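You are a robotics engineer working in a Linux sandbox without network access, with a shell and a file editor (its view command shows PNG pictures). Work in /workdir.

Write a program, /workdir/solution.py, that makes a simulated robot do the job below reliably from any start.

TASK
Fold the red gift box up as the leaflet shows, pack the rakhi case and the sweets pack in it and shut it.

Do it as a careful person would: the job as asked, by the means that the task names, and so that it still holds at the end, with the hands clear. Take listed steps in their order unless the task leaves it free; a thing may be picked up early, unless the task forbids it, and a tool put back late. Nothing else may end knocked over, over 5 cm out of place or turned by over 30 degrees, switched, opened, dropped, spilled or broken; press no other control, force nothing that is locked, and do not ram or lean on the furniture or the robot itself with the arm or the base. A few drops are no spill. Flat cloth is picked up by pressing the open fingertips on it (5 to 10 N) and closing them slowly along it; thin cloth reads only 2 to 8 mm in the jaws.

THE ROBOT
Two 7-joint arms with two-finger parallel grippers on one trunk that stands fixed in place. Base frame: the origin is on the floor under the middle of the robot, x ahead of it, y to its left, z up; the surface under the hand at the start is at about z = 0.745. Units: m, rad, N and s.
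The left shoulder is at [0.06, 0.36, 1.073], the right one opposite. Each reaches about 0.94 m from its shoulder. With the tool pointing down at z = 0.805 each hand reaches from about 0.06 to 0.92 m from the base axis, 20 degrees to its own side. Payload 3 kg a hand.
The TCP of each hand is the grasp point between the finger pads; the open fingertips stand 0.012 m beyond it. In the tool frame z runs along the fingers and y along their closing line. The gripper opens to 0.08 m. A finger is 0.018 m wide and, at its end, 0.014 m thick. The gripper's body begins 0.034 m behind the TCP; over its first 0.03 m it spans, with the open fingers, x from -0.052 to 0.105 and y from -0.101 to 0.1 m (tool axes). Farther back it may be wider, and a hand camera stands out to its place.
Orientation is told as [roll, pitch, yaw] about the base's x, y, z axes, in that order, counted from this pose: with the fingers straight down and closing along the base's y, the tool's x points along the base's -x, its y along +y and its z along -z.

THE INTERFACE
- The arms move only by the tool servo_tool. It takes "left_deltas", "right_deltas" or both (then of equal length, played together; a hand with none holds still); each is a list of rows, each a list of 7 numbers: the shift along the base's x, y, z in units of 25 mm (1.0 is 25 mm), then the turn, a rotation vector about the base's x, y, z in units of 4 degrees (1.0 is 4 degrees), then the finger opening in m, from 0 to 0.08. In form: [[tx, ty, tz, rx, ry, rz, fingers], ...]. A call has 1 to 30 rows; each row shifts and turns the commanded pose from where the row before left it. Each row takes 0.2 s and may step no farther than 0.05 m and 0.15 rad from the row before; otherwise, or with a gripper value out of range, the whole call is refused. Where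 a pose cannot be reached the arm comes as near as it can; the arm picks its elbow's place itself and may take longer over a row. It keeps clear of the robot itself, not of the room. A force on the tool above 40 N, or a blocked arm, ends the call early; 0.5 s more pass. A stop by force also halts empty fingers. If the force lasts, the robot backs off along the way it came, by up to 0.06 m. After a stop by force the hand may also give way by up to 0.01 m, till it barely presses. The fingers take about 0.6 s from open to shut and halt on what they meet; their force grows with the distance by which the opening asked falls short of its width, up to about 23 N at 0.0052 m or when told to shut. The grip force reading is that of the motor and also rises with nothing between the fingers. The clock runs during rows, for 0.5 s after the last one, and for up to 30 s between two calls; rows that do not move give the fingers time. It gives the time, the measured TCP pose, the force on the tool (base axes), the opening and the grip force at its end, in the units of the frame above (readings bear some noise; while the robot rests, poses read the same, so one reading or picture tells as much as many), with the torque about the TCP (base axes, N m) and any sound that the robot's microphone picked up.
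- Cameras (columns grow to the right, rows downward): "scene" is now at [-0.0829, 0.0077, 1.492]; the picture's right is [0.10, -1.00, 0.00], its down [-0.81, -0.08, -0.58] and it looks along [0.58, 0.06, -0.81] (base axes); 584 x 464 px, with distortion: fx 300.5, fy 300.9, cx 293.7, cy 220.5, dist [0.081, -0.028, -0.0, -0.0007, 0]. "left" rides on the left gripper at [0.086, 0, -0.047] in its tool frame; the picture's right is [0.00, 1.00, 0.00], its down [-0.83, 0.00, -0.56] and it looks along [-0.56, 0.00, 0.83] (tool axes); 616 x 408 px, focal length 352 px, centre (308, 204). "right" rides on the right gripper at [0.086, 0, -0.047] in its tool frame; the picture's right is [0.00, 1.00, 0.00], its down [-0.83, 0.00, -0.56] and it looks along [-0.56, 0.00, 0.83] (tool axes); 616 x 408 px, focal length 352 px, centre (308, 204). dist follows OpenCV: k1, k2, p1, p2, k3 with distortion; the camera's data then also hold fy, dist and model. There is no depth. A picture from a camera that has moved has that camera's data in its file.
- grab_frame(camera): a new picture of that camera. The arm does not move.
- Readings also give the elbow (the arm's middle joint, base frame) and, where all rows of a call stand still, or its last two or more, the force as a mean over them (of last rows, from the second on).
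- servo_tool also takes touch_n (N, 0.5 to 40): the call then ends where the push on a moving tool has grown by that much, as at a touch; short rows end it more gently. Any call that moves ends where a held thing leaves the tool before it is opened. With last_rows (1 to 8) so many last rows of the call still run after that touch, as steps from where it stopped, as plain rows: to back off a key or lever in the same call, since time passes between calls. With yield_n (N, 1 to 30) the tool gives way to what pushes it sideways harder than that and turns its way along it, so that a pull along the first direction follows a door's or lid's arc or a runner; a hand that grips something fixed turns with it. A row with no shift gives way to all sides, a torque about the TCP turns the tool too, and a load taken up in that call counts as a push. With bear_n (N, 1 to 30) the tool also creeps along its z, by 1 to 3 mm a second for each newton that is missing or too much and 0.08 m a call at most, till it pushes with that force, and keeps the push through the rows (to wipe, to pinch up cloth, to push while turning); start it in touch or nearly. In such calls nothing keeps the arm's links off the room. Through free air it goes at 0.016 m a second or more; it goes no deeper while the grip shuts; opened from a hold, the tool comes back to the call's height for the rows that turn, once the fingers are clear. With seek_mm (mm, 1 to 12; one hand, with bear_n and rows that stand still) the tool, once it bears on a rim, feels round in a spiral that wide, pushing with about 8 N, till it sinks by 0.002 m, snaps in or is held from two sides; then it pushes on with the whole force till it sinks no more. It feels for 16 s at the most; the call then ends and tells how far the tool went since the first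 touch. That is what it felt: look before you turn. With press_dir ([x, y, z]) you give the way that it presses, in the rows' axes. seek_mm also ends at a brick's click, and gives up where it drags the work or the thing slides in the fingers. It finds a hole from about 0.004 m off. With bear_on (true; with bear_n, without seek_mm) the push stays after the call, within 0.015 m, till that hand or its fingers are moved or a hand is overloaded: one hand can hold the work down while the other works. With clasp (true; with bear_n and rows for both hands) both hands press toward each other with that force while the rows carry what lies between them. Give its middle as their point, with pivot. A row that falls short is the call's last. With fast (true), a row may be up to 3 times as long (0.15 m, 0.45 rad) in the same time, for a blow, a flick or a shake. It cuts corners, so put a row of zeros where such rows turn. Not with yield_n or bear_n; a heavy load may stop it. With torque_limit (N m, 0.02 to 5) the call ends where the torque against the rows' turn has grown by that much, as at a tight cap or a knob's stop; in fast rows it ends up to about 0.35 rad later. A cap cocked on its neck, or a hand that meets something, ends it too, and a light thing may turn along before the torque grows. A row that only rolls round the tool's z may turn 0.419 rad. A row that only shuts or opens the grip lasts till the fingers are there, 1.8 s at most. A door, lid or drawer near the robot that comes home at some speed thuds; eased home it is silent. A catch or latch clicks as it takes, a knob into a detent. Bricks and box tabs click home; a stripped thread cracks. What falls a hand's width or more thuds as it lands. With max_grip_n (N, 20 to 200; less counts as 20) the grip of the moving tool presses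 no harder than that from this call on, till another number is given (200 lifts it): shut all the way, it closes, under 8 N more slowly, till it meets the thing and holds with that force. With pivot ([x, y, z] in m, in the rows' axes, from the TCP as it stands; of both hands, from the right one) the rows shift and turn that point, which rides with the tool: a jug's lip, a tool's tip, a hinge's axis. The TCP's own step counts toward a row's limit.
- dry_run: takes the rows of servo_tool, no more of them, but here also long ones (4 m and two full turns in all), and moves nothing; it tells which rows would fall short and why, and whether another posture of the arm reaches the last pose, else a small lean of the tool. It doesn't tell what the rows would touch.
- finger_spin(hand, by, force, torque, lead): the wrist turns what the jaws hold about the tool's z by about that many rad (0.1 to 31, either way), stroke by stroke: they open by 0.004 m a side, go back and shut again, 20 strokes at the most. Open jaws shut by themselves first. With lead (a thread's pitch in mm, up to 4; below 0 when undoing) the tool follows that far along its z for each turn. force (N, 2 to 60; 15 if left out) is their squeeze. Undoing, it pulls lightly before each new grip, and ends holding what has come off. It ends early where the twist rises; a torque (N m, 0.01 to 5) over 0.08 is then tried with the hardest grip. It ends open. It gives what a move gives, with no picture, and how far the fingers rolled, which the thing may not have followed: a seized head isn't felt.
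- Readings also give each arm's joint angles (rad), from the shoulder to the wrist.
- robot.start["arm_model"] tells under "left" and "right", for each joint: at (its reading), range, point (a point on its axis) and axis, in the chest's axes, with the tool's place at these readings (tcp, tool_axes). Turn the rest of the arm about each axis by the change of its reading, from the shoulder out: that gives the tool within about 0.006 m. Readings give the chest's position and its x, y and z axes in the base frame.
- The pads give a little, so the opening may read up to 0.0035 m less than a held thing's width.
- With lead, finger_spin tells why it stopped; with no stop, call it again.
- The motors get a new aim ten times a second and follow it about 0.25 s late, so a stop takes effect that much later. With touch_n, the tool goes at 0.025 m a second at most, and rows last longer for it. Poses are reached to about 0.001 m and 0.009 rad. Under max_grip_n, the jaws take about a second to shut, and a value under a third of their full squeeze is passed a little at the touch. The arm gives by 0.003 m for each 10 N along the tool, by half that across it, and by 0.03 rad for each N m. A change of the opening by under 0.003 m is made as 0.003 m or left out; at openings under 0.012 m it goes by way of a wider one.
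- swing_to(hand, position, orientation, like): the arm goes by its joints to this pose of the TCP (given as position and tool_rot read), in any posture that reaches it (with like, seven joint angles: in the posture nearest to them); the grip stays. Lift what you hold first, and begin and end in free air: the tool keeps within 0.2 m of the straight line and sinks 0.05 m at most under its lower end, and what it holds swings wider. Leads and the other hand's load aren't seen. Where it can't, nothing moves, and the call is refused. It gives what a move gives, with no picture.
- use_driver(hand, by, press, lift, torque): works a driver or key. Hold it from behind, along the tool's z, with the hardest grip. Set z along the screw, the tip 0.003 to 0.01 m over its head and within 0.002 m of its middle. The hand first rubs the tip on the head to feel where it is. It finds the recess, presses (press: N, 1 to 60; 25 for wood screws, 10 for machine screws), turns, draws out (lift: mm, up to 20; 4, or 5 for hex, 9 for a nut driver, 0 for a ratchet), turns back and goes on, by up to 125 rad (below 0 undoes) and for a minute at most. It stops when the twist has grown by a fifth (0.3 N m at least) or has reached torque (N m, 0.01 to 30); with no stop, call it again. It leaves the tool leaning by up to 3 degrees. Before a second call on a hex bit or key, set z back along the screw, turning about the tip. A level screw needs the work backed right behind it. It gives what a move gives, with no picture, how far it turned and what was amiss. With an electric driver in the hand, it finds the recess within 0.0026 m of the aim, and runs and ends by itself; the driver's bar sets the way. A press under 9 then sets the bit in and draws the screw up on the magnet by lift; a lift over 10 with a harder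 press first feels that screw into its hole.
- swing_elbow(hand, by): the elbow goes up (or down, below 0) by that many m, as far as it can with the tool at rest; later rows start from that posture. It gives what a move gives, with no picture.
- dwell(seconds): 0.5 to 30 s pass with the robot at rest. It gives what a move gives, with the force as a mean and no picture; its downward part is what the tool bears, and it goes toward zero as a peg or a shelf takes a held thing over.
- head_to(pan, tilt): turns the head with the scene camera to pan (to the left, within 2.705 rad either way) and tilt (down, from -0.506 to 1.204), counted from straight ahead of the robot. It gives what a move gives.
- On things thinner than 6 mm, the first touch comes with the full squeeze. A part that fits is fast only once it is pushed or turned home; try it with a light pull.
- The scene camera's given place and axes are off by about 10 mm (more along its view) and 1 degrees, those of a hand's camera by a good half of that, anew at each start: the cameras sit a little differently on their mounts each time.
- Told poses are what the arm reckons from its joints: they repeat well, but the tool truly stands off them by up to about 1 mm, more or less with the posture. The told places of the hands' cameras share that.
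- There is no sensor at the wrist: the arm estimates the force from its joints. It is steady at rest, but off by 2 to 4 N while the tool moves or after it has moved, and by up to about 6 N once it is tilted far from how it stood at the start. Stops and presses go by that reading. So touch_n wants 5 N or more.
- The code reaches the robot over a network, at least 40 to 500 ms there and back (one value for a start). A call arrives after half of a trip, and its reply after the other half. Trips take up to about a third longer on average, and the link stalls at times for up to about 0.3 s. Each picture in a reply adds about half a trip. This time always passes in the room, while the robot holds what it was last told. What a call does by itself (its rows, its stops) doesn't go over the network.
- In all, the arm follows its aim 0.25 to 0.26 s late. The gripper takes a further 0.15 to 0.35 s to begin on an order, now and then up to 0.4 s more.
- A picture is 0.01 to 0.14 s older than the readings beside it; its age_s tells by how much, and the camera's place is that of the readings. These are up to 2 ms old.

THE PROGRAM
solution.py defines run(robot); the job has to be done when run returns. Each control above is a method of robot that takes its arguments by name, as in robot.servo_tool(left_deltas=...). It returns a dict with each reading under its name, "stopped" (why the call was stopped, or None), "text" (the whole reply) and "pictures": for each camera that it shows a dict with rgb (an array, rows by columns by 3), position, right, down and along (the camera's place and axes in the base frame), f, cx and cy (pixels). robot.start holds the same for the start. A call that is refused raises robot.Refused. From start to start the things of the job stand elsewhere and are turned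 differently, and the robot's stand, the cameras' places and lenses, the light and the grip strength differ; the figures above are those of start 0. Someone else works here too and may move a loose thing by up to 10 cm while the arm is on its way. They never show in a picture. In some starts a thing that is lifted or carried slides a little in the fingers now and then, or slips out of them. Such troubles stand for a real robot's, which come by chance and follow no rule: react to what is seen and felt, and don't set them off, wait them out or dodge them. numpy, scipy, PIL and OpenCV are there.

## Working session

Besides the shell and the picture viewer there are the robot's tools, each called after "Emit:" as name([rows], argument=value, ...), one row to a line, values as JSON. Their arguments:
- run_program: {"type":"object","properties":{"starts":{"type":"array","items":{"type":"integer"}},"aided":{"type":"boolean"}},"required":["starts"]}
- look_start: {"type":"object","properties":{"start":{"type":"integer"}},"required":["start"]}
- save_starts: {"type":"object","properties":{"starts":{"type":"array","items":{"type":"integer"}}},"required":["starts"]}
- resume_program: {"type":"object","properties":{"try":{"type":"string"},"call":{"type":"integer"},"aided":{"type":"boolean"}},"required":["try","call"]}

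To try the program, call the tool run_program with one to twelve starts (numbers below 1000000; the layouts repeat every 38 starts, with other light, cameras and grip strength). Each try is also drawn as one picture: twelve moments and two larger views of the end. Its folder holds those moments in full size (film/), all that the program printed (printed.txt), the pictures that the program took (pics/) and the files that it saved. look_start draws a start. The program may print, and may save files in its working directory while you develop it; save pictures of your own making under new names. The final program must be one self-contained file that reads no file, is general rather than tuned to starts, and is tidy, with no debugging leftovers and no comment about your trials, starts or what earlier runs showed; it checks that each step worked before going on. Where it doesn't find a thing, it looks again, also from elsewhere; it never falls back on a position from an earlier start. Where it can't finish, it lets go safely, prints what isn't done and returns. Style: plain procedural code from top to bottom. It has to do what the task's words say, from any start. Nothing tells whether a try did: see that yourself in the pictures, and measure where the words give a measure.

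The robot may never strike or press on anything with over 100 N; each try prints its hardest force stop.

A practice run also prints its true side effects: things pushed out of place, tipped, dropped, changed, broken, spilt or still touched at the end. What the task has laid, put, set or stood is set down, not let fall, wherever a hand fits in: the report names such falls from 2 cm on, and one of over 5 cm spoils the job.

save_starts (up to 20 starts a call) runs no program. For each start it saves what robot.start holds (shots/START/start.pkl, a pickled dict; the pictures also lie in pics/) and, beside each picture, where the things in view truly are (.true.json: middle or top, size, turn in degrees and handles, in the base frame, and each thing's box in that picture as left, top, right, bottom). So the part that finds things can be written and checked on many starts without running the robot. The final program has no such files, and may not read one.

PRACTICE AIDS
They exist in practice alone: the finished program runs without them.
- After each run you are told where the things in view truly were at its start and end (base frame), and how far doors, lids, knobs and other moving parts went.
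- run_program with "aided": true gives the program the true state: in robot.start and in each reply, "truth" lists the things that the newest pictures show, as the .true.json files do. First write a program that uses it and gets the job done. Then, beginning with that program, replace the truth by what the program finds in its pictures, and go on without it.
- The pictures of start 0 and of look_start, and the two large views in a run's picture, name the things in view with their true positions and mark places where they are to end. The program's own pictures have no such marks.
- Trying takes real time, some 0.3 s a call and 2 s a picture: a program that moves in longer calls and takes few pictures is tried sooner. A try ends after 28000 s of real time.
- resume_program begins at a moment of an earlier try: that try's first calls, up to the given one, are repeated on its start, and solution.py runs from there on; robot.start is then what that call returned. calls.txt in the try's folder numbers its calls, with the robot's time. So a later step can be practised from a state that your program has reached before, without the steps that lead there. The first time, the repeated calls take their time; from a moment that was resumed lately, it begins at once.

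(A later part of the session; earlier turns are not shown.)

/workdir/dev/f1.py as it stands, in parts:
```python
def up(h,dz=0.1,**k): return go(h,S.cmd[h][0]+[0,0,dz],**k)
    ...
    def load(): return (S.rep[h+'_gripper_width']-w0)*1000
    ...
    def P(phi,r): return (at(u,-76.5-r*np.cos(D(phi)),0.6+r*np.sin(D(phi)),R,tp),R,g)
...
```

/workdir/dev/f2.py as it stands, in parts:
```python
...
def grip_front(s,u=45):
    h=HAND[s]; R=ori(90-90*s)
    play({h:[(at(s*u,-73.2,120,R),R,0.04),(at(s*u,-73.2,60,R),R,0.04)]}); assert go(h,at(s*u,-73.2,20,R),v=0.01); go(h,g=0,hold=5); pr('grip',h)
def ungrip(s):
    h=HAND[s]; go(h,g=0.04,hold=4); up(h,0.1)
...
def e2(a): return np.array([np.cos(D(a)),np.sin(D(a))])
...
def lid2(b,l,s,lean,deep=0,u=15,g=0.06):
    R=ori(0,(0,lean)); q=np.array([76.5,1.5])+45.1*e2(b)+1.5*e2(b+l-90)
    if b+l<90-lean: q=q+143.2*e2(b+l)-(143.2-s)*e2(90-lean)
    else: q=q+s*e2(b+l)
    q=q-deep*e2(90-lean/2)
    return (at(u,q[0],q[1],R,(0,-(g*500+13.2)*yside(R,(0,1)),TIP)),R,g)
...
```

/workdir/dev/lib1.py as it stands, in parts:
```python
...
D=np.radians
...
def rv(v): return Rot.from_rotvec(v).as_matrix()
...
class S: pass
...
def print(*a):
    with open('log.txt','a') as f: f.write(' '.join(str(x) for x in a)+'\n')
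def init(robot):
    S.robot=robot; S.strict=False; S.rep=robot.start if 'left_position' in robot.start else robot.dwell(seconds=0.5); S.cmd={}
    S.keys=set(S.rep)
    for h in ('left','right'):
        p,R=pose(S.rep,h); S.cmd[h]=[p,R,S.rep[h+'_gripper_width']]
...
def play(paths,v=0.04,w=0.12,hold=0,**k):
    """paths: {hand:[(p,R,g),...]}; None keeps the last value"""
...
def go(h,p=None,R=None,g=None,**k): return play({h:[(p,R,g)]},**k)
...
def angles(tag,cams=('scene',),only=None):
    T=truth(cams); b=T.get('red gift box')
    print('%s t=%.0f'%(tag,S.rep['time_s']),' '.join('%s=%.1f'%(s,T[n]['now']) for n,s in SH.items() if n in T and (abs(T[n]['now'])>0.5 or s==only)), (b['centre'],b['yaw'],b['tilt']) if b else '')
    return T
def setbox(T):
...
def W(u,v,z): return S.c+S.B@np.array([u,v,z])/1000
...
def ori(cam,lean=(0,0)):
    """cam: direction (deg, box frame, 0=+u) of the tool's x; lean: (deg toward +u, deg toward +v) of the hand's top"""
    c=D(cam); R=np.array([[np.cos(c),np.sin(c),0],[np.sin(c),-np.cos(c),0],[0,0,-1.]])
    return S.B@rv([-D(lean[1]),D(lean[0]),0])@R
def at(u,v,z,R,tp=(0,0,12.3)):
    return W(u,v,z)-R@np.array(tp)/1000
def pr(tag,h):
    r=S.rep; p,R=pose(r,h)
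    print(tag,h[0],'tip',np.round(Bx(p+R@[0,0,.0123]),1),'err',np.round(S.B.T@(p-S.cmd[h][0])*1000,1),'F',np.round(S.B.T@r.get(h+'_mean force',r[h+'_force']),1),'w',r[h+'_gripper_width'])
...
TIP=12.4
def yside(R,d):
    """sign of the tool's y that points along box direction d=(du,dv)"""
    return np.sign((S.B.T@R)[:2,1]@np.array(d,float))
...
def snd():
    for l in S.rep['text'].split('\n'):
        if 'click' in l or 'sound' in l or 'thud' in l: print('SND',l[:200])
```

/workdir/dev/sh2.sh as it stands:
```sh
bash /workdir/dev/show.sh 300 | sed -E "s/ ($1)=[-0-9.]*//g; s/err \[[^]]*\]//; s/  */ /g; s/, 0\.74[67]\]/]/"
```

```bash
cd /workdir/dev; for f in e9 e14 e17 e18 e19 e20 e21 e23 e24 e25 geo ortho; do echo "--- $f"; cat $f.py; done; cat show.sh; ls ../runs | tail -5; ls ../shots/14 ../shots/14/pics
```

```text
--- e9
def precrease(s,rest=0,top=35):
    """pin side s, lift the other edge"""
    hp,hl=HAND[s],HAND[-s]
    R=ori(-90,(-s*3,0)); g=0.05
    tp=(0,g*500*yside(R,(-s,0)),TIP)
    e=81.5+45.2*np.cos(D(rest))
    play({hp:[pin_pose(s,s*99,0,120),pin_pose(s,s*99,0,12)],hl:[(at(-s*(e+7),0,120,R,tp),R,g),(at(-s*(e+7),0,10,R,tp),R,g)]})
    play({hp:[pin_pose(s,s*99,0,3)],hl:[(at(-s*(e+5),0,0.2,R,tp),R,g)]},v=0.004)
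    press(hp,22); pr('pin',hp)
    L=81.5+e
    def arc(a,sq=3.5): return at(s*(81.5-(L-sq)*np.cos(D(a))),0,0.2+(L-sq)*np.sin(D(a)),R,tp)
    go(hl,arc(0),v=0.003,hold=2); pr('sq',hl)
    a0=0
    for a in (5,10,15,20,28,top):
        play({hl:[(arc(x),R,g) for x in np.linspace(a0,a,4)[1:]]},v=0.008,hold=2); a0=a
        pr('arc%d'%a,hl); pr('',hp); angles('',(hp,))
    play({hl:[(arc(x),R,g) for x in np.linspace(a0,14,5)[1:]]+[(arc(14,-12),R,g)]},v=0.01,hold=2); angles('back',(hp,'scene'))
    go(hl,S.cmd[hl][0]+S.B@[-s*0.02,0,0.08])
    play({hp:[pin_pose(s,s*99,0,3),pin_pose(s,s*99,0,12)]},v=0.003); go(hp,*pin_pose(s,s*120,0,120))
    T=angles('done',('scene',hp)); setbox(T); return T
def run(robot):
    init(robot)
    setbox(angles('start'))
    T=precrease(1)
    T=precrease(-1,T['right side']['now'])
--- e14
def run(robot):
    init(robot)
    setbox(angles('start'))
    pin(-1,-40); fold_side(1); unpin(-1); setbox(angles('R',('scene',)))
    pin(1,45); fold_side(-1); unpin(1); setbox(angles('L',('scene',)))
    pin(1,55,n=18); fold_ear(-1,1); fold_ear(-1,-1); nudge(-1); unpin(1); setbox(angles('LE',('scene',)))
    pin(-1,-55,n=18); fold_ear(1,1); fold_ear(1,-1); nudge(1); lift_front(); go('right',W(170,-100,150)); unpin(-1); setbox(angles('RE',('scene',)))
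--- e17
def run(robot):
    init(robot)
    setbox(angles('start',('scene',)))
    h='right'; g=0.04
    go(h,S.cmd[h][0]+S.B@[0,-0.015,0.0],v=0.01)
    assert play({h:[front_pose(-186,25,5,g),front_pose(-183,7,5,g)]},v=0.006)
    angles('in',(h,))
    for x in ((-168,9,6),(-160,20,9),(-150,33,12),(-135,50,15),(-115,68,15),(-95,78,15),(-75,81,12)):
        ok=go(h,*front_pose(*x,g),v=0.006,hold=1); pr(str(x),h); angles('',(h,))
        if not ok: return
    for x in ((30,33,9),(60,35,3),(90,39,0)):
        ok=go(h,*over_pose(*x,g),v=0.006,hold=1); pr(str(x),h); angles('',(h,))
        if not ok: return
    for x in ((-33,44),(-35,38),(-38,32),(-41,26)):
        ok=go(h,*front_pose(*x,0,g),v=0.004,hold=1); pr(str(x),h); angles('',(h,))
        if not ok: return
    angles('end',('scene','left'))
--- e18
def run(robot):
    init(robot)
    setbox(angles('start',('scene',)))
    h='right'; R=ori(0)
    S.cmd[h][2]=0.04
    for v,z,g in ((-74,18,0.04),(-72.5,11,0.04),(-71,6,0.04),(-68,6,0.034),(-66,6,0.028),(-68,6,0.022),(-71,6,0.016),(-73,6,0.012),(-73,6,0.0)):
        ok=go(h,at(45,v,z,R),R,g,v=0.004,hold=4); pr(str((z,g)),h); 
        if 'click' in S.rep['text']: print('CLICK',[l for l in S.rep['text'].split('\n') if 'click' in l])
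        angles('',(h,))
        if not ok: return
    go(h,g=0.016,hold=4); angles('open16',(h,))
    go(h,g=0.03,hold=4); angles('open40',(h,))
    up(h,0.1); unpin(-1)
    go(h,W(170,-100,150))
    angles('end',('scene','left','right'))
--- e19
def snd():
    for l in S.rep['text'].split('\n'):
        if 'click' in l or 'sound' in l: print('SND',l[:200])
def run(robot):
    init(robot)
    setbox(angles('start',('scene',)))
    h='right'; S.cmd[h][2]=0
    p0=S.cmd[h][0].copy(); R0_=S.cmd[h][1].copy(); c=p0+R0_@[0,0,0.004]
    for a in (2,4,6,8,10):
        Q=S.B@rv([0,-D(a),0])@S.B.T
        ok=go(h,c+Q@(p0-c)+[0,0,0.00015*a],Q@R0_,0,w=0.02,hold=3); pr(str(a),h); snd()
        angles('',(h,))
        if not ok: return
    go(h,g=0.016,hold=4); snd(); angles('open16',(h,))
    go(h,g=0.03,hold=4); angles('open40',(h,))
    up(h,0.1); angles('up',(h,)); unpin(-1)
    go(h,W(170,-100,150))
    angles('end',('scene','left','right'))
--- e20
def run(robot):
    init(robot)
    setbox(angles('start',('scene',)))
    h='right'; R=ori(0)
    play({h:[(at(0,-72,120,R),R,0),(at(0,-72,58,R),R,0)]})
    for z in (50,48.5,47,45,43,40,37):
        ok=go(h,at(0,-72,z,R),v=0.003,hold=3); pr(str(z),h); snd()
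        angles('',(h,))
        if not ok: return
    print(S.rep['text'])
    up(h,0.02,v=0.005); angles('up',(h,))
    go(h,W(170,-100,150))
    angles('end',('scene','left','right'))
--- e21
def run(robot):
    init(robot)
    setbox(angles('start',('scene',)))
    grip_front(-1,60); pin2('right',0,89,205,0.04,22); rock('left',(83,0,0),(0,1,0),40)
    pin2('right',90,40,277,0.03,22); rock('left',(0,264.8,1.5),(-1,0,0),30); ungrip(-1); go('left',W(-150,100,150)); go('right',W(150,100,150),ori(0)); setbox(angles('FL',('scene',)))
    grip_front(1); pin2('left',180,-89,205,0.04,22); rock('right',(-83,0,0),(0,-1,0),40); ungrip(1); go('left',W(-170,100,150)); go('right',W(170,100,150)); setbox(angles('LW',('scene',)))
    pin2('left',180,-35,190,0.08,26); fold_flap('right',(77,205),(1,0),37); lift_off('left'); setbox(angles('RW',('scene',)))
    go('left',W(-170,100,150)); pin2('right',0,35,190,0.08,26); fold_flap('left',(-77,205),(-1,0),37); lift_off('right'); go('right',W(170,100,150)); setbox(angles('LW',('scene',)))
--- e23
def run(robot):
    init(robot)
    setbox(angles('start',('scene',)))
    h='right'; go(h,g=0.03,hold=3); go(h,at(40,-73.2,9,ori(0)),v=0.004); go(h,g=0,hold=4); p,R,_=S.cmd[h]
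    for a in (15,30,45,60,75,88):
        assert play({h:[about((0,76.5,1.5),(-1,0,0),x,p,R) for x in (a-8,a)]},v=0.015,hold=2); pr('tilt%d'%a,h); angles('',('scene',h))
    robot.dwell(seconds=10)
    assert play({h:[about((0,76.5,1.5),(-1,0,0),x,p,R) for x in np.linspace(80,0,11)]},v=0.015,hold=2); pr('down',h); ungrip(1); go(h,W(220,100,200)); setbox(angles('rest',('scene',)))
--- e24
def run(robot):
    init(robot)
    setbox(angles('start',('scene',)))
    h='right'
    p,R,_=lid_pose(38,0,123,30,22)
    assert play({h:[(W(200,250,200),ori(90),0),(p+[0,0,0.07],R,0),(p,R,0)]})
    go('left',W(-150,-100,170),ori(-90)); brace()
    for x in ((38,0,123,30),(48,5,123,30),(58,10,123,30),(66,14,120,30),(74,19,118,32),(82,24,115,35),(88,26,85,35),(90,30,60,35),(90,38,60,33),(90,46,60,30),(90,54,60,26),(90,62,60,20),(90,70,60,14),(90,78,60,8),(90,84,60,3),(90,90,60,0),(90,94,60,0)):
        ok=go(h,*lid_pose(*x),v=0.008,hold=1); pr(str(x[:2]),h); angles('',(h,'left'))
        if not ok: return
    up(h,0.01,v=0.004); angles('rel',(h,'left')); up(h,0.1); angles('rel',(h,'left')); lift_off('left'); play({'right':[(W(200,0,170),ori(0),0)],'left':[(W(-200,0,170),ori(180),0)]}); angles('end')
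--- e25
def run(robot):
    init(robot)
    setbox(angles('start',('scene',)))
    R=ori(-90,(0,-32)); P=lambda v,z:(at(-50,v,z,R,(-9,0,TIP)),R,0)
    go('left',*P(-76,56),v=0.004)
    go('right',*lid_pose(90,79,60,8),v=0.004,hold=2); pr('','right'); angles('',('left','right'))
    for v in (-70,-68,-66,-64):
        go('left',*P(v,55),v=0.003,hold=1); pr('v%d'%v,'left'); angles('',('left','right'))
    go('right',*lid_pose(90,82,60,5),v=0.004,hold=1); angles('',('left','right'))
    go('left',*P(-85,60),v=0.006)
    for l in (86,90,94,98):
        go('right',*lid_pose(90,l,60,0),v=0.004,hold=2); pr('l%d'%l,'right'); angles('',('left','right'))
    up('right',0.015,v=0.004); angles('rel',('left','right')); up('right',0.1); angles('rel',('left','right'))
--- geo
import json,numpy as np,collections
acc=collections.defaultdict(lambda:collections.defaultdict(list))
for s in range(38):
    T={}
    for c in ('scene','left','right'):
        for x in json.load(open(f'shots/{s}/pics/000_{c}.true.json'))['things']: T[x['name']]=x
    b=T['red gift box']; c=np.array(b['centre'][:2]); 
    # refine yaw from lid flap + inner wall
    y=np.radians(b['yaw'])
    if 'red gift box lid flap' in T and 'red gift box inner wall' in T:
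        d=np.array(T['red gift box lid flap']['centre'][:2])-np.array(T['red gift box inner wall']['centre'][:2])
        y=np.arctan2(d[1],d[0])-np.pi/2
    R=np.array([[np.cos(y),-np.sin(y)],[np.sin(y),np.cos(y)]])
    for n,x in T.items():
        if not n.startswith('red'): continue
        for k in ('centre','pivot','top'):
            if k in x: acc[n][k].append(R.T@(np.array(x[k][:2])-c))
        if 'handles' in x: acc[n]['h'].append(R.T@(np.array(x['handles'][0][:2])-c))
        if 'axis' in x: acc[n]['axis'].append(R.T@np.array(x['axis'][:2])/1000)
for n,d in acc.items():
    print(n,{k:(np.round(np.mean(v,0)*1000,1).tolist(),len(v)) for k,v in d.items()})
--- ortho
import json,numpy as np,cv2,sys
def load(p):
    c=json.load(open(p+'.json')); c['rgb']=cv2.imread(p+'.png')[:,:,::-1]; return c
def project(c,P):
    d=P-np.array(c['position']); 
    x=d@np.array(c['right']);y=d@np.array(c['down']);z=d@np.array(c['along'])
    x=x/z;y=y/z
    if 'dist' in c:
        k1,k2,p1,p2,k3=c['dist']; r=x*x+y*y; q=1+k1*r+k2*r*r+k3*r**3
        x,y=x*q+2*p1*x*y+p2*(r+2*x*x), y*q+p1*(r+2*y*y)+2*p2*x*y
    return np.stack([c['f']*x+c['cx'],c.get('fy',c['f'])*y+c['cy']],-1)
def ortho(c,cen,yaw,xr,yr,res,z=0.747):
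    xs=np.arange(xr[0],xr[1],res); ys=np.arange(yr[1],yr[0],-res)
    X,Y=np.meshgrid(xs,ys)
    P=np.stack([cen[0]+np.cos(yaw)*X-np.sin(yaw)*Y,cen[1]+np.sin(yaw)*X+np.cos(yaw)*Y,0*X+z],-1)
    uv=project(c,P).astype(np.float32)
    return cv2.remap(np.ascontiguousarray(c['rgb']),uv[...,0],uv[...,1],cv2.INTER_CUBIC)
if __name__=='__main__':
    ims=[]
    for n in ('019','021','024'):
        c=load(f'runs/003_start0/pics/{n}_right')
        im=ortho(c,[0.451,0.09],np.radians(-140.4),(-0.15,0.15),(-0.2,0.32),0.0005).copy()
        for x in np.arange(-0.15,0.15,0.05):
            for y in np.arange(-0.2,0.32,0.05):
                cv2.drawMarker(im,(int(round((x+0.15)/0.0005)),int(round((0.32-y)/0.0005))),(0,255,255),cv2.MARKER_CROSS,8)
        ims.append(im)
    cv2.imwrite('/tmp/m.png',np.hstack(ims)[:,:,::-1])
cd /workdir; date; d=$(ls -d runs/* | tail -1); echo $d; cat $d/log.txt | cut -c1-${1:-200}
040_start14
041_start14
042_start14
043_start14
044_start14
../shots/14:
pics
start.pkl

../shots/14/pics:
000_left.json
000_left.png
000_left.true.json
000_right.json
000_right.png
000_right.true.json
000_scene.json
000_scene.png
000_scene.true.json
```

View /workdir/start0/pics/000_scene.png

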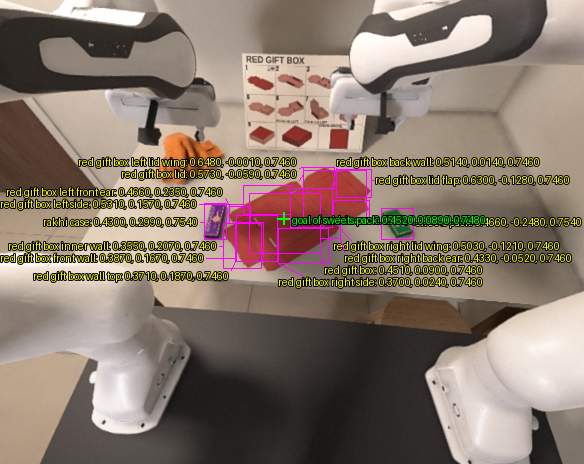

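```bash
cd /workdir; cat runs/044_start14/log.txt | cut -c1-220; ls runs/044_start14 runs/044_start14/film; ls /tmp/*.png; cat shots/14/pics/000_scene.true.json | head -c 3000
```

```text
pull t=504 LS=90.0 RS=90.1 LBE=83.2 RBE=83.3 WT=88.4 LW=88.5 RW=89.2 FL=13.0 ([0.391, -0.024, 0.747], -89.0, 0)
30 r tip [ 50.4 307.2   9.7] err [0.3 1.9 1.3] F [ 3.   6.9 -3.5] w 0.0
 t=517 LS=90.0 RS=90.1 LBE=83.2 RBE=83.3 FW=89.4 WT=88.4 LW=88.5 RW=89.2 FL=26.8 ([0.39, -0.023, 0.747], -90.0, 0)
60 r tip [ 50.6 296.9  22.3] err [0.5 3.  3. ] F [0.8 9.6 1.5] w 0.0
 t=519 LS=90.0 RS=90.1 LBE=83.2 RBE=83.3 FW=89.4 WT=88.4 LW=88.5 RW=89.2 FL=53.3 ([0.39, -0.023, 0.747], -90.0, 0)
115 r tip [ 49.8 268.3  25.1] err [-0.3  0.7  2.6] F [1.2 4.6 1.9] w 0.0
 t=524 LS=90.0 RS=90.1 LBE=83.2 RBE=83.3 FW=89.4 WT=88.4 LW=88.5 RW=89.2 FL=106.8 ([0.39, -0.023, 0.747], -90.0, 0)
rel t=535 LS=90.0 RS=90.1 LBE=83.2 RBE=83.3 FW=89.4 WT=88.4 LW=88.5 RW=89.2 FL=62.4 ([0.39, -0.023, 0.747], -90.0, 0)
FL t=541 LS=90.0 RS=90.1 LBE=83.2 RBE=83.3 FW=89.4 WT=88.4 LW=88.5 RW=89.2 FL=62.4 ([0.389, -0.024, 0.747], -89.0, 0)
rest t=567 LS=89.7 RS=89.8 LBE=84.7 RBE=84.8 FW=89.4 WT=87.5 BW=33.8 LW=88.5 RW=89.2 FL=62.2 ([0.389, -0.023, 0.746], -90.0, 0)
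NOTE right hand out of reach, approached as far as the arm can: row 9 (row 9: the arm is stretched; short by 0.011 m and 0.035 rad)
runs/044_start14:
calls.txt
film
film.png
log.txt
pics
printed.txt
solution.py

runs/044_start14/film:
00_504s.png
01_504s.png
02_504s.png
03_505s.png
04_505s.png
05_532s.png
06_532s.png
07_541s.png
08_541s.png
09_567s.png
10_567s.png
11_570s.png
/tmp/a.png
/tmp/m.png
/tmp/m0.png
/tmp/m1.png
{"time_s": 0.0, "things": [{"name": "red gift box", "centre": [0.475, -0.02, 0.746], "size": [0.163, 0.153, 0.003], "yaw": -89.0, "tilt": 0, "foot_top_z": [0.745, 0.748], "box": [276, 206, 325, 242]}, {"name": "rakhi case", "centre": [0.553, 0.188, 0.754], "size": [0.12, 0.042, 0.018], "yaw": -168.0, "tilt": 0, "foot_top_z": [0.745, 0.763], "box": [235, 192, 250, 221]}, {"name": "red gift box inside", "top": [0.477, -0.02, 0.748], "size": [0.136, 0.116], "yaw": -89.0}, {"name": "sweets pack", "centre": [0.553, -0.249, 0.754], "size": [0.09, 0.05, 0.018], "yaw": 146.0, "tilt": 0, "foot_top_z": [0.745, 0.763], "box": [348, 193, 372, 216]}, {"name": "red gift box right back ear", "centre": [0.576, -0.123, 0.746], "handles": [[0.595, -0.118, 0.746]], "moves": "turns", "axis": [0.02, -1.0, 0.0], "pivot": [0.55, -0.124, 0.746], "now": 0.0, "shut_open": [90.0, 0.0], "box": [320, 196, 332, 207]}, {"name": "red gift box right side", "centre": [0.477, -0.125, 0.746], "moves": "turns", "axis": [-1.0, -0.02, 0.0], "pivot": [0.477, -0.102, 0.746], "now": 0.0, "shut_open": [90.0, 0.0], "box": [321, 207, 338, 240]}, {"name": "red gift box right lid wing", "centre": [0.673, -0.111, 0.746], "handles": [[0.683, -0.123, 0.746]], "moves": "turns", "axis": [-1.0, -0.02, 0.0], "pivot": [0.67, -0.094, 0.746], "now": 0.0, "shut_open": [90.0, 0.0], "box": [315, 172, 326, 196]},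 {"name": "red gift box right front ear", "centre": [0.375, -0.126, 0.746], "handles": [[0.353, -0.122, 0.746]], "moves": "turns", "axis": [-0.02, 1.0, 0.0], "pivot": [0.404, -0.126, 0.746], "now": -0.0, "shut_open": [90.0, 0.0], "box": [325, 239, 338, 256]}, {"name": "red gift box back wall", "centre": [0.575, -0.019, 0.746], "moves": "turns", "axis": [0.02, -1.0, 0.0], "pivot": [0.552, -0.019, 0.746], "now": -0.0, "shut_open": [90.0, 0.0], "box": [277, 197, 320, 207]}, {"name": "orange t-shirt", "centre": [0.721, 0.405, 0.777], "corners": [[0.62, 0.456, 0.749], [0.768, 0.287, 0.753], [0.82, 0.36, 0.747], [0.65, 0.504, 0.748]], "top_z": 0.856, "own_corners": [[0.642, 0.4, 0.746], [0.714, 0.408, 0.746], [0.77, 0.306, 0.746], [0.666, 0.482, 0.746]], "lies_open": 0.2, "neck": [0.805, 0.382, 0.75], "box": [163, 149, 223, 195]}, {"name": "red gift box left back ear", "centre": [0.572, 0.085, 0.746], "handles": [[0.591, 0.076, 0.746]], "moves": "turns", "axis": [0.02, -1.0, 0.0], "pivot": [0.547, 0.086, 0.746], "now": 0.0, "shut_open": [90.0, 0.0], "box": [264, 198, 276, 208]}, {"name": "red gift box left lid wing", "centre": [0.67, 0.077, 0.746], "handles": [[0.68, 0.089, 0.746]], "moves": "turns", "axis": [1.0, 0.02, 0.0], "pivot": [0.667, 0.06, 0.746], "now": 0.0, "shut_open": [90.0, 0.0], "box": [268, 174, 277, 198]}, {"name": "red gift box lid", "centre": [0.669, -0.017, 0.746], "moves": "turns", "axis": [0.02, -1.0, 0.0], "pivot": [0.597, -0.018, 0.746], "now": 0.0, "shut_open": [90.0, 0.0], "box": [277, 172, 318, 199]}, {"name": "red gift box left side", "centre": [0.474, 0.084, 0.746], "moves": 
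```

```bash
cd /workdir; ls runs | head -8; ls runs/001_start0/pics runs/002_start0/pics 2>/dev/null | grep png | head -40; python3 -c "
import json
T=json.load(open('shots/14/pics/000_scene.true.json'))
for x in T['things']:
    if 'leaf' in x['name'] or 'flap' in x['name'] or 'inner' in x['name'] or 'top' in x['name']: print(x)
print([k for k in T])
"
```

```text
003_start0
004_start0
005_start14
006_start14
007_start14
008_start14
009_start14
010_start14
{'name': 'red gift box wall top', 'centre': [0.35, -0.023, 0.746], 'moves': 'turns', 'axis': [-0.02, 1.0, 0.0], 'pivot': [0.354, -0.023, 0.746], 'now': -0.0, 'shut_open': [90.0, 0.0], 'box': [277, 252, 325, 256]}
['time_s', 'things']
```

View /workdir/runs/044_start14/film.png

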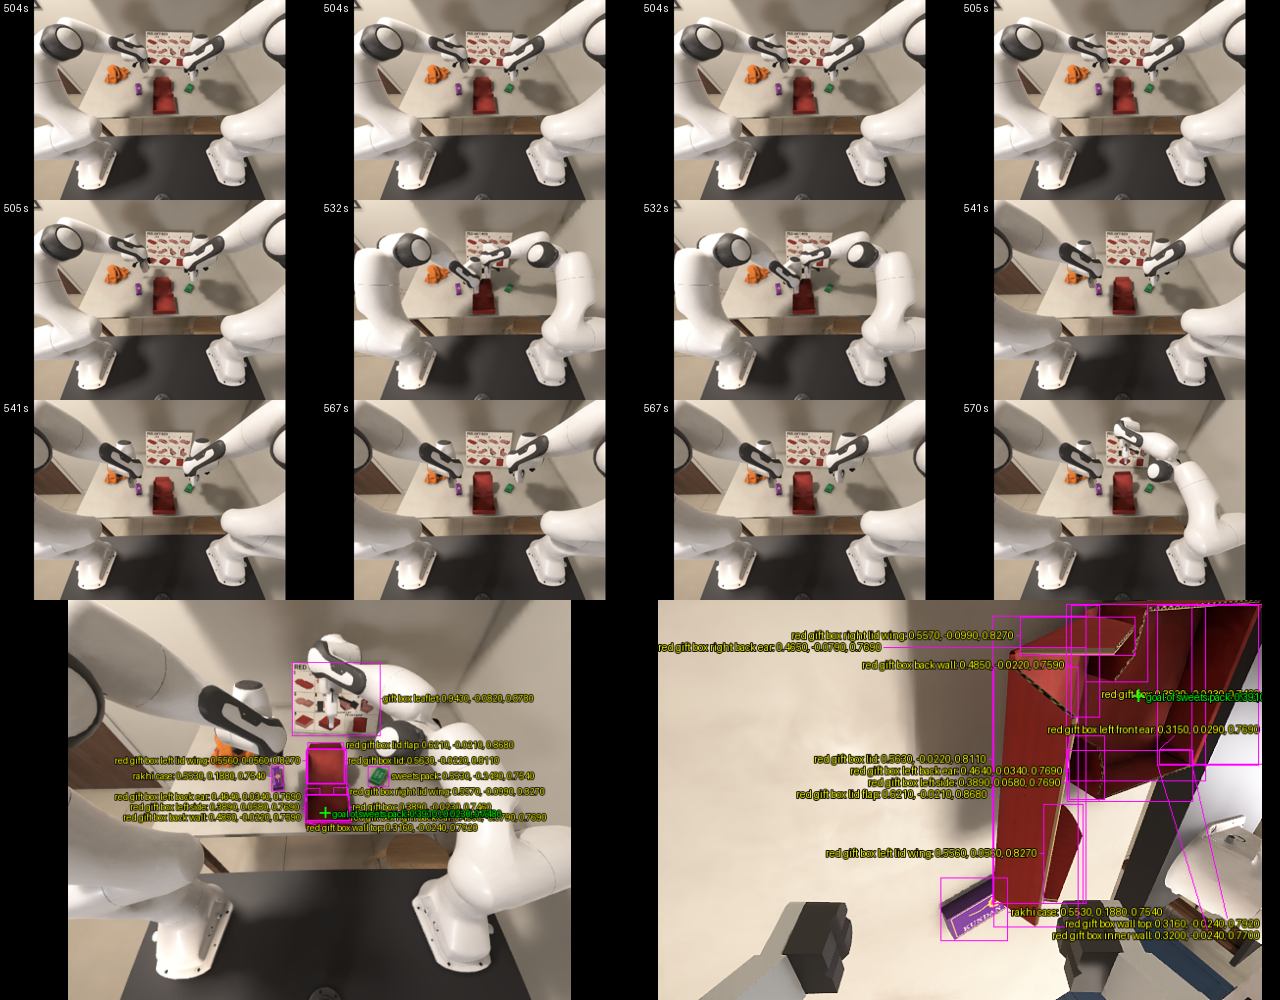

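```bash
cd /workdir/dev; cat > f3.py <<'E'
def carry(h,c,yaw,v=0.015):
    """hand h holds the front wall: slide the box to centre c, yaw (deg)"""
    p,R,_=S.cmd[h]; c0=S.c.copy(); y0=np.arctan2(S.B[1,0],S.B[0,0]); dy=(D(yaw)-y0+np.pi)%(2*np.pi)-np.pi; c=np.array([c[0],c[1],c0[2]])
    assert play({h:[(c0+(c-c0)*t+rv([0,0,dy*t])@(p-c0),rv([0,0,dy*t])@R,None) for t in np.linspace(0,1,9)[1:]]},v=v,w=0.06,hold=2)
    S.c=c; S.B=rv([0,0,D(yaw)])
def hook(l,vr,lean=30,g=0.07,u=0):
    R=ori(0,(0,lean)); lam=D(90-l)
    zs=[46.6+1.5/np.cos(lam)+(76.5-(vr-k*np.cos(D(lean))))*np.tan(lam)-k*np.sin(D(lean)) for k in (g*1000,g*1000+13.2)]
    return (at(u,vr,max(zs),R,(0,g*500*yside(R,(0,1)),TIP)),R,g)
def tuck(l,f,r,gap=0,u=0,lean=30):
    R=ori(-90,(0,-lean)); q=np.array([76.5,46.6])+143.2*e2(90+l)+r*e2(90+l+f)+(1.5+gap)*e2(l+f)
    return (at(u,q[0],q[1],R,(-9,0,TIP)),R,0.05)
def shut3():
    h='right'; L='left'; g=0.07
    def A(tag): pr(tag,h); pr('',L); angles('',(h,L))
    p,R,_=lid2(30,0,130,30,u=0,g=g); p=p+S.B@[0,0.03,0]
    RB=ori(-90,(0,-30)); P=lambda v,z:(at(0,v,z,RB,(-9,0,TIP)),RB,0.05)
    assert play({h:[(W(0,300,220),ori(0),g),(p+[0,0,0.09],R,g),(p,R,g)],L:[(W(0,-150,170),ori(-90),0.05),P(-95,60),P(-90,32)]})
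    assert go(L,*P(-78.5,32),v=0.005)
    for xs in (((30,0,130,30),(40,0,130,30),(52,1,130,30),(64,3,128,30)),((76,5,126,32),(88,8,122,36)),((90,18,108,40),(90,28,90,40)),((90,36,80,40),(90,46,78,36))):
        assert play({h:[lid2(*x,u=0,g=g) for x in xs]},v=0.008,hold=1); angles(str(xs[-1]),(h,L))
    assert play({h:[hook(56,83,32),hook(64,81),hook(70,80),hook(71,77)]},v=0.005,hold=1); A('hook')
    assert play({L:[P(-100,35),P(-100,70),tuck(71,55,28,4)]},v=0.01)
    for f in (65,80,95,104):
        assert go(L,*tuck(71,f,28),v=0.004,hold=1); A('f%d'%f)
    for l,r in ((75,23),(78,17)):
        assert play({h:[hook(l,77)],L:[tuck(l,104,r)]},v=0.003,hold=1); A('l%d'%l)
    go(L,S.cmd[L][0]+S.B@[0,-0.04,0.01],v=0.006); A('off')
    for l in (84,90,94):
        assert go(h,*hook(l,78),v=0.003,hold=2); A('home%d'%l); snd()
    S.robot.dwell(seconds=8)
    go(h,S.cmd[h][0]+S.B@[0,0.004,0.012],v=0.003); angles('rel',(h,L)); up(h,0.1); angles('rel',(h,L))
    for i in range(3): S.rep=S.robot.dwell(seconds=20); angles('wait',(h,L))
E
cat > e26.py <<'E'
def run(robot):
    init(robot)
    setbox(angles('start',('scene',)))
    go('right',W(330,150,220))
    grip_front(-1,30); carry('left',(0.41,0.05),-180); ungrip(-1); go('left',W(0,-170,170)); setbox(angles('turned',('scene',)))
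    shut3()
E
cat lib1.py f1.py f2.py f3.py e26.py > ../solution.py
```

```text
(no output)
```

Emit:
resume_program(try="044_start14", call=433, aided=true)

```text
start 14: the program ran to its end; ended at 705 s after 75 calls; force stops 0; side effects: post box flap is still touched; picture: runs/045_start14/film.png
truly, at the start (base frame, m): red gift box middle [0.475, -0.02, 0.746], turned -89.0 degrees; rakhi case middle [0.553, 0.188, 0.754], turned -168.0 degrees; red gift box inside top [0.477, -0.02, 0.748], turned -89.0 degrees; sweets pack middle [0.553, -0.249, 0.754], turned 146.0 degrees; red gift box right back ear middle [0.576, -0.123, 0.746], turned to 0.0 degrees (shut 90.0, open 0.0); red gift box right side middle [0.477, -0.125, 0.746], turned to 0.0 degrees (shut 90.0, open 0.0); red gift box right lid wing middle [0.673, -0.111, 0.746], turned to 0.0 degrees (shut 90.0, open 0.0); red gift box right front ear middle [0.375, -0.126, 0.746], turned to -0.0 degrees (shut 90.0, open 0.0); red gift box back wall middle [0.575, -0.019, 0.746], turned to -0.0 degrees (shut 90.0, open 0.0); orange t-shirt middle [0.721, 0.405, 0.777], its own corners (two of the hem, then the upper outer ends) [[0.642, 0.4, 0.746], [0.714, 0.408, 0.746], [0.77, 0.306, 0.746], [0.666, 0.482, 0.746]], the middle of its top edge [0.805, 0.382, 0.75], 20% lying open; red gift box left back ear middle [0.572, 0.085, 0.746], turned to 0.0 degrees (shut 90.0, open 0.0); red gift box left lid wing middle [0.67, 0.077, 0.746], turned to 0.0 degrees (shut 90.0, open 0.0); red gift box lid middle [0.669, -0.017, 0.746], turned to 0.0 degrees (shut 90.0, open 0.0); red gift box left side middle [0.474, 0.084, 0.746], turned to 0.0 degrees (shut 90.0, open 0.0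); red gift box front wall middle [0.376, -0.022, 0.746], turned to -0.0 degrees (shut 90.0, open 0.0); red gift box wall top middle [0.35, -0.023, 0.746], turned to -0.0 degrees (shut 90.0, open 0.0)
truly, at the end (base frame, m): red gift box middle [0.411, 0.059, 0.747], turned -180.0 degrees; rakhi case middle [0.553, 0.188, 0.754], turned -168.0 degrees; sweets pack middle [0.553, -0.249, 0.754], turned 146.0 degrees; red gift box wall top middle [0.411, 0.132, 0.792], turned to 86.9 degrees (shut 90.0, open 0.0); red gift box lid middle [0.412, 0.003, 0.846], turned to 59.8 degrees (shut 90.0, open 0.0); red gift box front wall middle [0.411, 0.135, 0.769], turned to 89.4 degrees (shut 90.0, open 0.0); red gift box inner wall middle [0.411, 0.128, 0.77], turned to 92.2 degrees (shut 90.0, open 0.0); red gift box lid flap middle [0.411, 0.051, 0.922], turned to -5.8 degrees (shut 90.0, open 0.0); red gift box left lid wing middle [0.489, 0.019, 0.839], turned to 87.6 degrees (shut 90.0, open 0.0); red gift box right lid wing middle [0.334, 0.018, 0.839], turned to 87.9 degrees (shut 90.0, open 0.0); red gift box back wall middle [0.412, -0.028, 0.767], turned to 64.2 degrees (shut 90.0, open 0.0); red gift box left back ear middle [0.468, -0.015, 0.769], turned to 87.7 degrees (shut 90.0, open 0.0); red gift box right back ear middle [0.355, -0.016, 0.769], turned to 87.8 degrees (shut 90.0, open 0.0); red gift box right side middle [0.33, 0.058, 0.769], turned to 89.8 degrees (shut 90.0, open 0.0); red gift box left side middle [0.493, 0.059, 0.769], turned to 89.7 degrees (shut 90.0, open 0.0); orange t-shirt middle [0.721, 0.405, 0.777], its own corners (two of the hem, then the upper outer ends) [[0.642, 0.4, 0.746], [0.714, 0.408, 0.746], [0.77, 0.306, 0.746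], [0.666, 0.482, 0.746]], the middle of its top edge [0.805, 0.382, 0.75], 20% lying open
truly, parts that move: red gift box right back ear turns from 90 (shut) to 0 (open) degrees: 0 at the start, 0 to 90 on the way, 87.8 at the end; red gift box right side turns from 90 (shut) to 0 (open) degrees: 0 at the start, 0 to 90.1 on the way, 89.8 at the end; red gift box right lid wing turns from 90 (shut) to 0 (open) degrees: 0 at the start, 0 to 89.2 on the way, 87.9 at the end; red gift box right front ear turns from 90 (shut) to 0 (open) degrees: -0 at the start, -0 to -0 on the way, -0 at the end; red gift box back wall turns from 90 (shut) to 0 (open) degrees: -0 at the start, -0.1 to 90.6 on the way, 64.2 at the end; red gift box left back ear turns from 90 (shut) to 0 (open) degrees: 0 at the start, 0 to 90 on the way, 87.7 at the end; red gift box left lid wing turns from 90 (shut) to 0 (open) degrees: 0 at the start, 0 to 88.5 on the way, 87.6 at the end; red gift box lid turns from 90 (shut) to 0 (open) degrees: 0 at the start, -0.7 to 92 on the way, 59.8 at the end
```

```bash
bash /workdir/dev/sh2.sh 'LS|RS|LFE|RFE|FW|WT|IW'
```

```text
Fri Jan 1 15:46:38 UTC 2027
runs/045_start14
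start t=567 LBE=84.7 RBE=84.8 BW=33.8 LW=88.5 RW=89.2 FL=62.2 ([0.389, -0.023], -90.0, 0)
grip l tip [-30.1 -73.9 19.8] F [ 1.5 -0.6 0.8] w 0.0097
turned t=588 LBE=84.7 RBE=84.8 BW=33.9 LID=-0.7 LW=88.4 RW=89.1 FL=62.2 ([0.41, 0.05], -180.0, 0)
(64, 3, 128, 30) t=600 LBE=87.7 RBE=87.7 BW=63.8 LID=3.5 LW=88.4 RW=89.1 FL=62.6 ([0.411, 0.049], -179.0, 1)
(88, 8, 122, 36) t=604 LBE=89.5 BW=89.1 LID=7.4 LW=88.4 RW=89.1 FL=62.6 ([0.412, 0.05], -179.0, 0)
(90, 28, 90, 40) t=607 LBE=90.0 BW=90.6 LID=27.8 LW=88.4 RW=89.1 FL=62.5 ([0.411, 0.05], -179.0, 0)
(90, 46, 78, 36) t=608 LBE=90.0 BW=90.6 LID=45.8 LW=88.4 RW=89.1 FL=62.5 ([0.411, 0.05], -179.0, 0)
hook r tip [-2.4 46.9 53.2] F [-0.9 1.7 2.1] w 0.071
 l tip [ -0.7 -86.8 27.7] F [ 0.1 -3.8 -0.7] w 0.0496
 t=611 LBE=89.9 RBE=89.9 BW=90.5 LID=68.8 LW=88.3 RW=89.0 FL=-29.0 ([0.412, 0.05], -179.0, 0)
f65 r tip [-1.2 46. 51.3] F [ 0.1 0.9 -0.2] w 0.0706
 l tip [ -0.2 -87.1 69.2] F [ 1.8 -0. 1.8] w 0.0496
 t=615 LBE=90.0 RBE=90.0 BW=90.5 LID=69.8 LW=88.3 RW=89.0 FL=-6.0 ([0.411, 0.051], -179.0, 0)
f80 r tip [-1.2 46. 51.3] F [ 0.2 1.1 -0.4] w 0.0706
 l tip [ -0.3 -81.6 64.5] F [ 1.1 -0.3 2. ] w 0.0496
 t=617 LBE=90.0 RBE=90.0 BW=90.5 LID=69.9 LW=88.3 RW=89.0 FL=-5.6 ([0.411, 0.051], -179.0, 0)
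f95 r tip [-1.6 48.1 51.2] F [0. 5.5 0.4] w 0.0713
 l tip [ -0.9 -76.8 62.9] F [ 1.5 -5.2 4.7] w 0.0496
 t=618 LBE=89.2 RBE=89.2 BW=85.1 LID=76.4 LW=88.3 RW=89.0 FL=-8.1 ([0.412, 0.051], -179.0, 0)
f104 r tip [-1.7 50.5 50.7] F [-1.5 8.2 -0.3] w 0.072
 l tip [ -0.7 -73.1 61.7] F [ 2. -8.9 4.5] w 0.0496
 t=620 LBE=89.3 RBE=89.3 BW=85.7 LID=80.1 LW=87.6 RW=88.3 FL=-9.2 ([0.412, 0.05, 0.752], -179.0, 4)
l75 r tip [-1.5 48.3 46.4] F [-0.4 6.1 1.1] w 0.0711
 l tip [ -0.2 -72.7 56.6] F [ 0.7 -2.7 3.4] w 0.0496
 t=621 LBE=89.3 RBE=89.3 BW=86.1 LID=82.4 LW=87.5 RW=87.9 FL=-36.4 ([0.412, 0.05], -179.0, 0)
l78 r tip [-1. 48.3 42.8] F [0. 3.7 1.8] w 0.0708
 l tip [ -0.8 -73.1 55.5] F [ 1.5 -2.4 3.1] w 0.0496
 t=622 LBE=89.3 RBE=89.3 BW=86.1 LID=82.7 LW=87.5 RW=87.9 FL=-36.4 ([0.412, 0.05], -179.0, 0)
off r tip [-1.1 46. 43.2] F [-1.6 -0.8 1.3] w 0.0706
 l tip [ -0.2 -112.9 64.6] F [0.9 1.4 1.1] w 0.0496
 t=625 LBE=89.3 RBE=89.3 BW=86.6 LID=81.6 LW=87.5 RW=87.9 FL=-6.0 ([0.412, 0.052], -179.0, 0)
home84 r tip [-1.5 46.9 36.3] F [-0.4 -0.6 0.7] w 0.0707
 l tip [ -0.5 -112.3 64.6] F [0.9 1.4 0.9] w 0.0496
 t=627 LBE=89.3 RBE=89.3 BW=86.7 LID=87.7 LW=87.6 RW=87.9 FL=-6.0 ([0.412, 0.052], -179.0, 0)
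home90 r tip [-1.1 46.7 31.1] F [1. 0.1 2.7] w 0.0708
 l tip [ -0.5 -112.2 64.7] F [0.8 1.9 1.3] w 0.0496
 t=628 LBE=89.4 RBE=89.4 BW=87.1 LID=91.8 LW=87.6 RW=87.9 FL=-6.0 ([0.411, 0.051], -179.0, 0)
home94 r tip [-1.2 46.6 30.2] F [1.6 2.2 9.8] w 0.0713
 l tip [ -0.3 -112.2 64.7] F [0.9 1.9 1.3] w 0.0496
 t=630 LBE=89.4 RBE=89.4 BW=87.3 LID=92.0 LW=87.6 RW=87.9 FL=-12.8 ([0.411, 0.051], -179.0, 0)
rel t=640 LBE=89.3 RBE=89.3 BW=86.6 LID=86.5 LW=87.6 RW=87.9 FL=-6.0 ([0.412, 0.049], -179.0, 0)
rel t=642 LBE=87.7 RBE=87.8 BW=64.3 LID=59.7 LW=87.6 RW=87.9 FL=-5.8 ([0.411, 0.059], -180.0, 0)
wait t=663 LBE=87.7 RBE=87.8 BW=64.2 LID=59.7 LW=87.6 RW=87.9 FL=-5.8 ([0.411, 0.059], -180.0, 0)
wait t=684 LBE=87.7 RBE=87.8 BW=64.2 LID=59.8 LW=87.6 RW=87.9 FL=-5.8 ([0.411, 0.059], -180.0, 0)
wait t=705 LBE=87.7 RBE=87.8 BW=64.2 LID=59.8 LW=87.6 RW=87.9 FL=-5.8 ([0.411, 0.059], -180.0, 0)
```

```bash
cd /workdir; ls runs/045_start14/pics | grep png | tr '\n' ' '; ls runs/045_start14/film
```

```text
493_scene.png 494_scene.png 504_scene.png 508_right.png 509_left.png 511_right.png 512_left.png 514_right.png 515_left.png 517_right.png 518_left.png 520_right.png 521_left.png 524_right.png 525_left.png 527_right.png 528_left.png 530_right.png 531_left.png 534_right.png 535_left.png 537_right.png 538_left.png 540_right.png 541_left.png 543_right.png 544_left.png 546_right.png 547_left.png 549_right.png 550_left.png 552_right.png 553_left.png 556_right.png 557_left.png 559_right.png 560_left.png 563_right.png 564_left.png 566_right.png 567_left.png 570_right.png 571_left.png 00_504s.png
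01_532s.png
02_562s.png
03_562s.png
04_567s.png
05_567s.png
06_588s.png
07_620s.png
08_663s.png
09_663s.png
10_705s.png
11_705s.png
```

View /workdir/runs/045_start14/film.png

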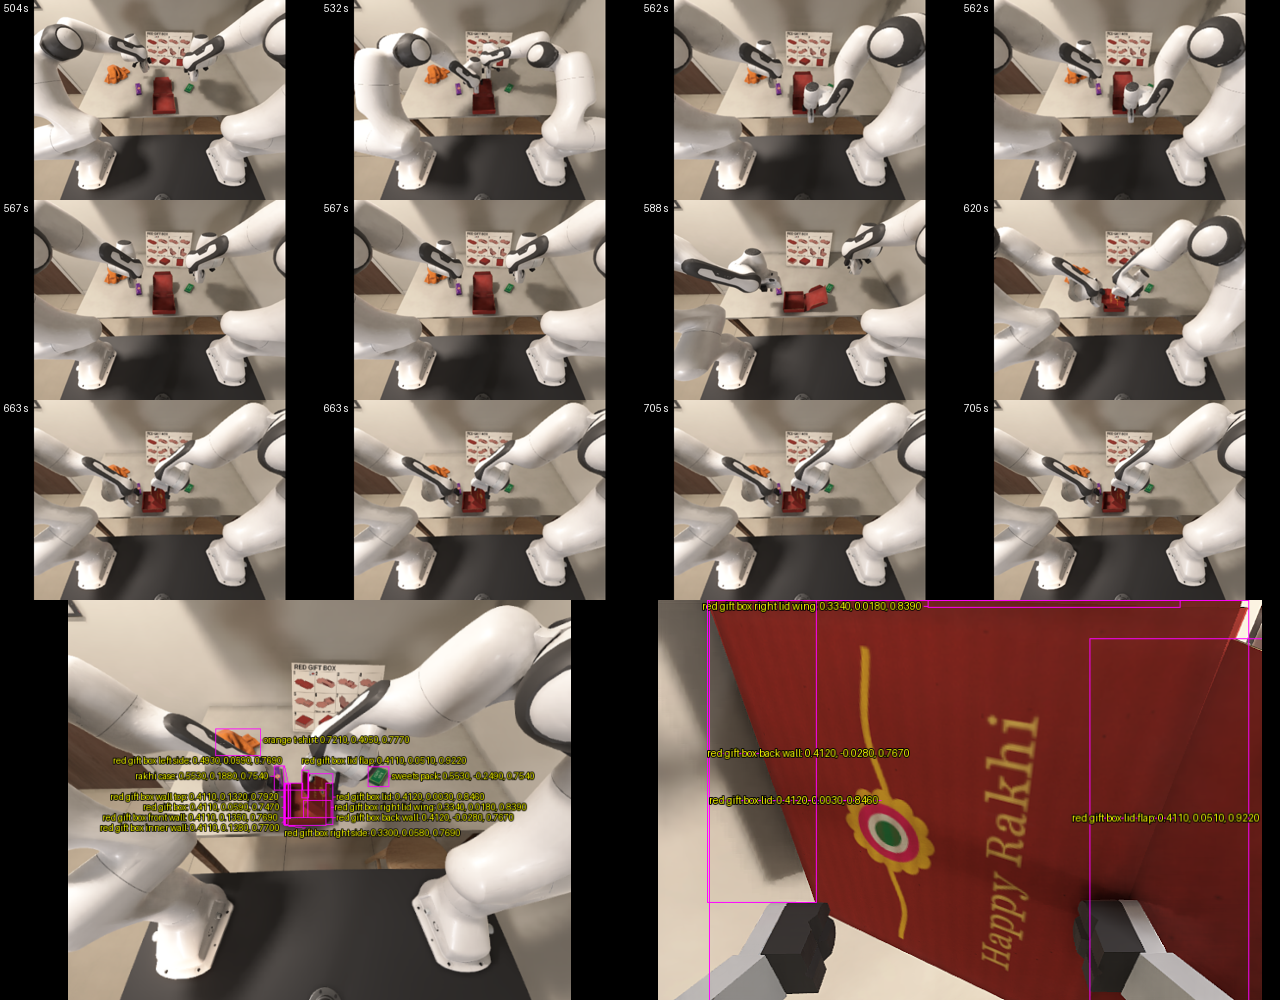

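```bash
cd /workdir; cat > dev/mont.py <<'E'
import sys,cv2,numpy as np
d=sys.argv[1]; ims=[cv2.imread(f'{d}/pics/{n}.png') for n in sys.argv[2:]]
ims=[cv2.resize(i,(500,int(500*408/616))) for i in ims]
for i,n in zip(ims,sys.argv[2:]): cv2.putText(i,n,(5,18),0,0.6,(255,255,0),2)
while len(ims)%3: ims.append(ims[0]*0)
cv2.imwrite('/tmp/m.png',np.vstack([np.hstack(ims[i:i+3]) for i in range(0,len(ims),3)]))
E
python3 dev/mont.py runs/045_start14 515_left 518_left 521_left 525_left 517_right 520_right
```

```text
(no output)
```

View /tmp/m.png

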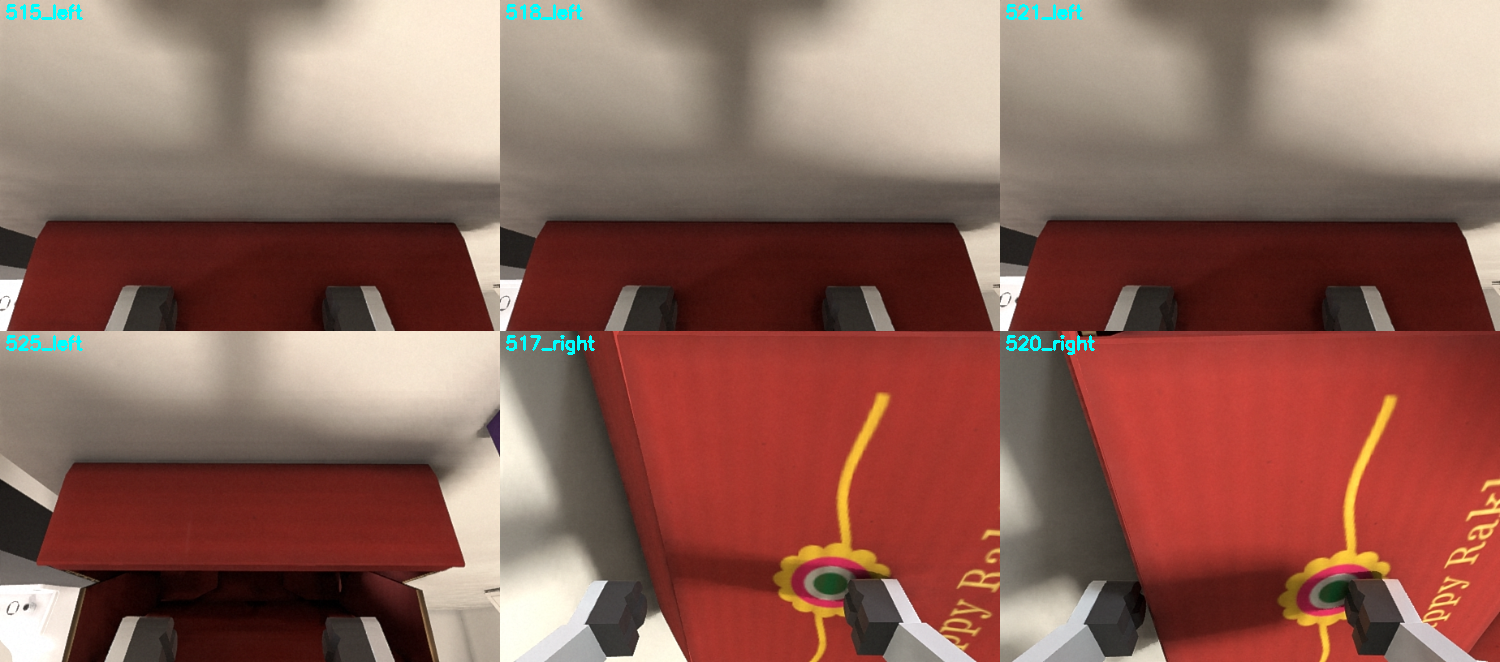

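```bash
cd /workdir/dev; python3 - <<'E'
s=open('f3.py').read()
s=s.replace("""    assert play({h:[hook(56,83,32)""","""    assert play({L:[P(-120,35),P(-125,65)]},v=0.015)
    assert play({h:[hook(56,83,32)""")
s=s.replace("assert play({L:[P(-100,35),P(-100,70),tuck(71,55,28,4)]},v=0.01)","assert play({L:[tuck(71,55,28,4)]},v=0.01)")
s=s.replace("up(h,0.1); angles('rel',(h,L))","go(h,W(0,200,200)); angles('rel',(h,L))")
s=s.replace("go(h,S.cmd[h][0]+S.B@[0,0.004,0.012],v=0.003); angles('rel',(h,L));","go(h,S.cmd[h][0]+S.B@[0,0.006,0.012],v=0.003); angles('rel',(h,L)); go(h,S.cmd[h][0]+S.B@[0,0.04,0.03],v=0.01);")
open('f3.py','w').write(s)
E
cat > e27.py <<'E'
def run(robot):
    init(robot)
    setbox(angles('start',('scene',)))
    shut3()
E
cat lib1.py f1.py f2.py f3.py e27.py > ../solution.py; sed -n 500,508p ../runs/045_start14/calls.txt | cut -c1-100
```

```text
500 662.8 s dwell
501 662.9 s grab_frame
502 663.0 s grab_frame
503 683.7 s dwell
504 683.8 s grab_frame
505 684.0 s grab_frame
506 704.6 s dwell
507 704.7 s grab_frame
508 704.8 s grab_frame
```

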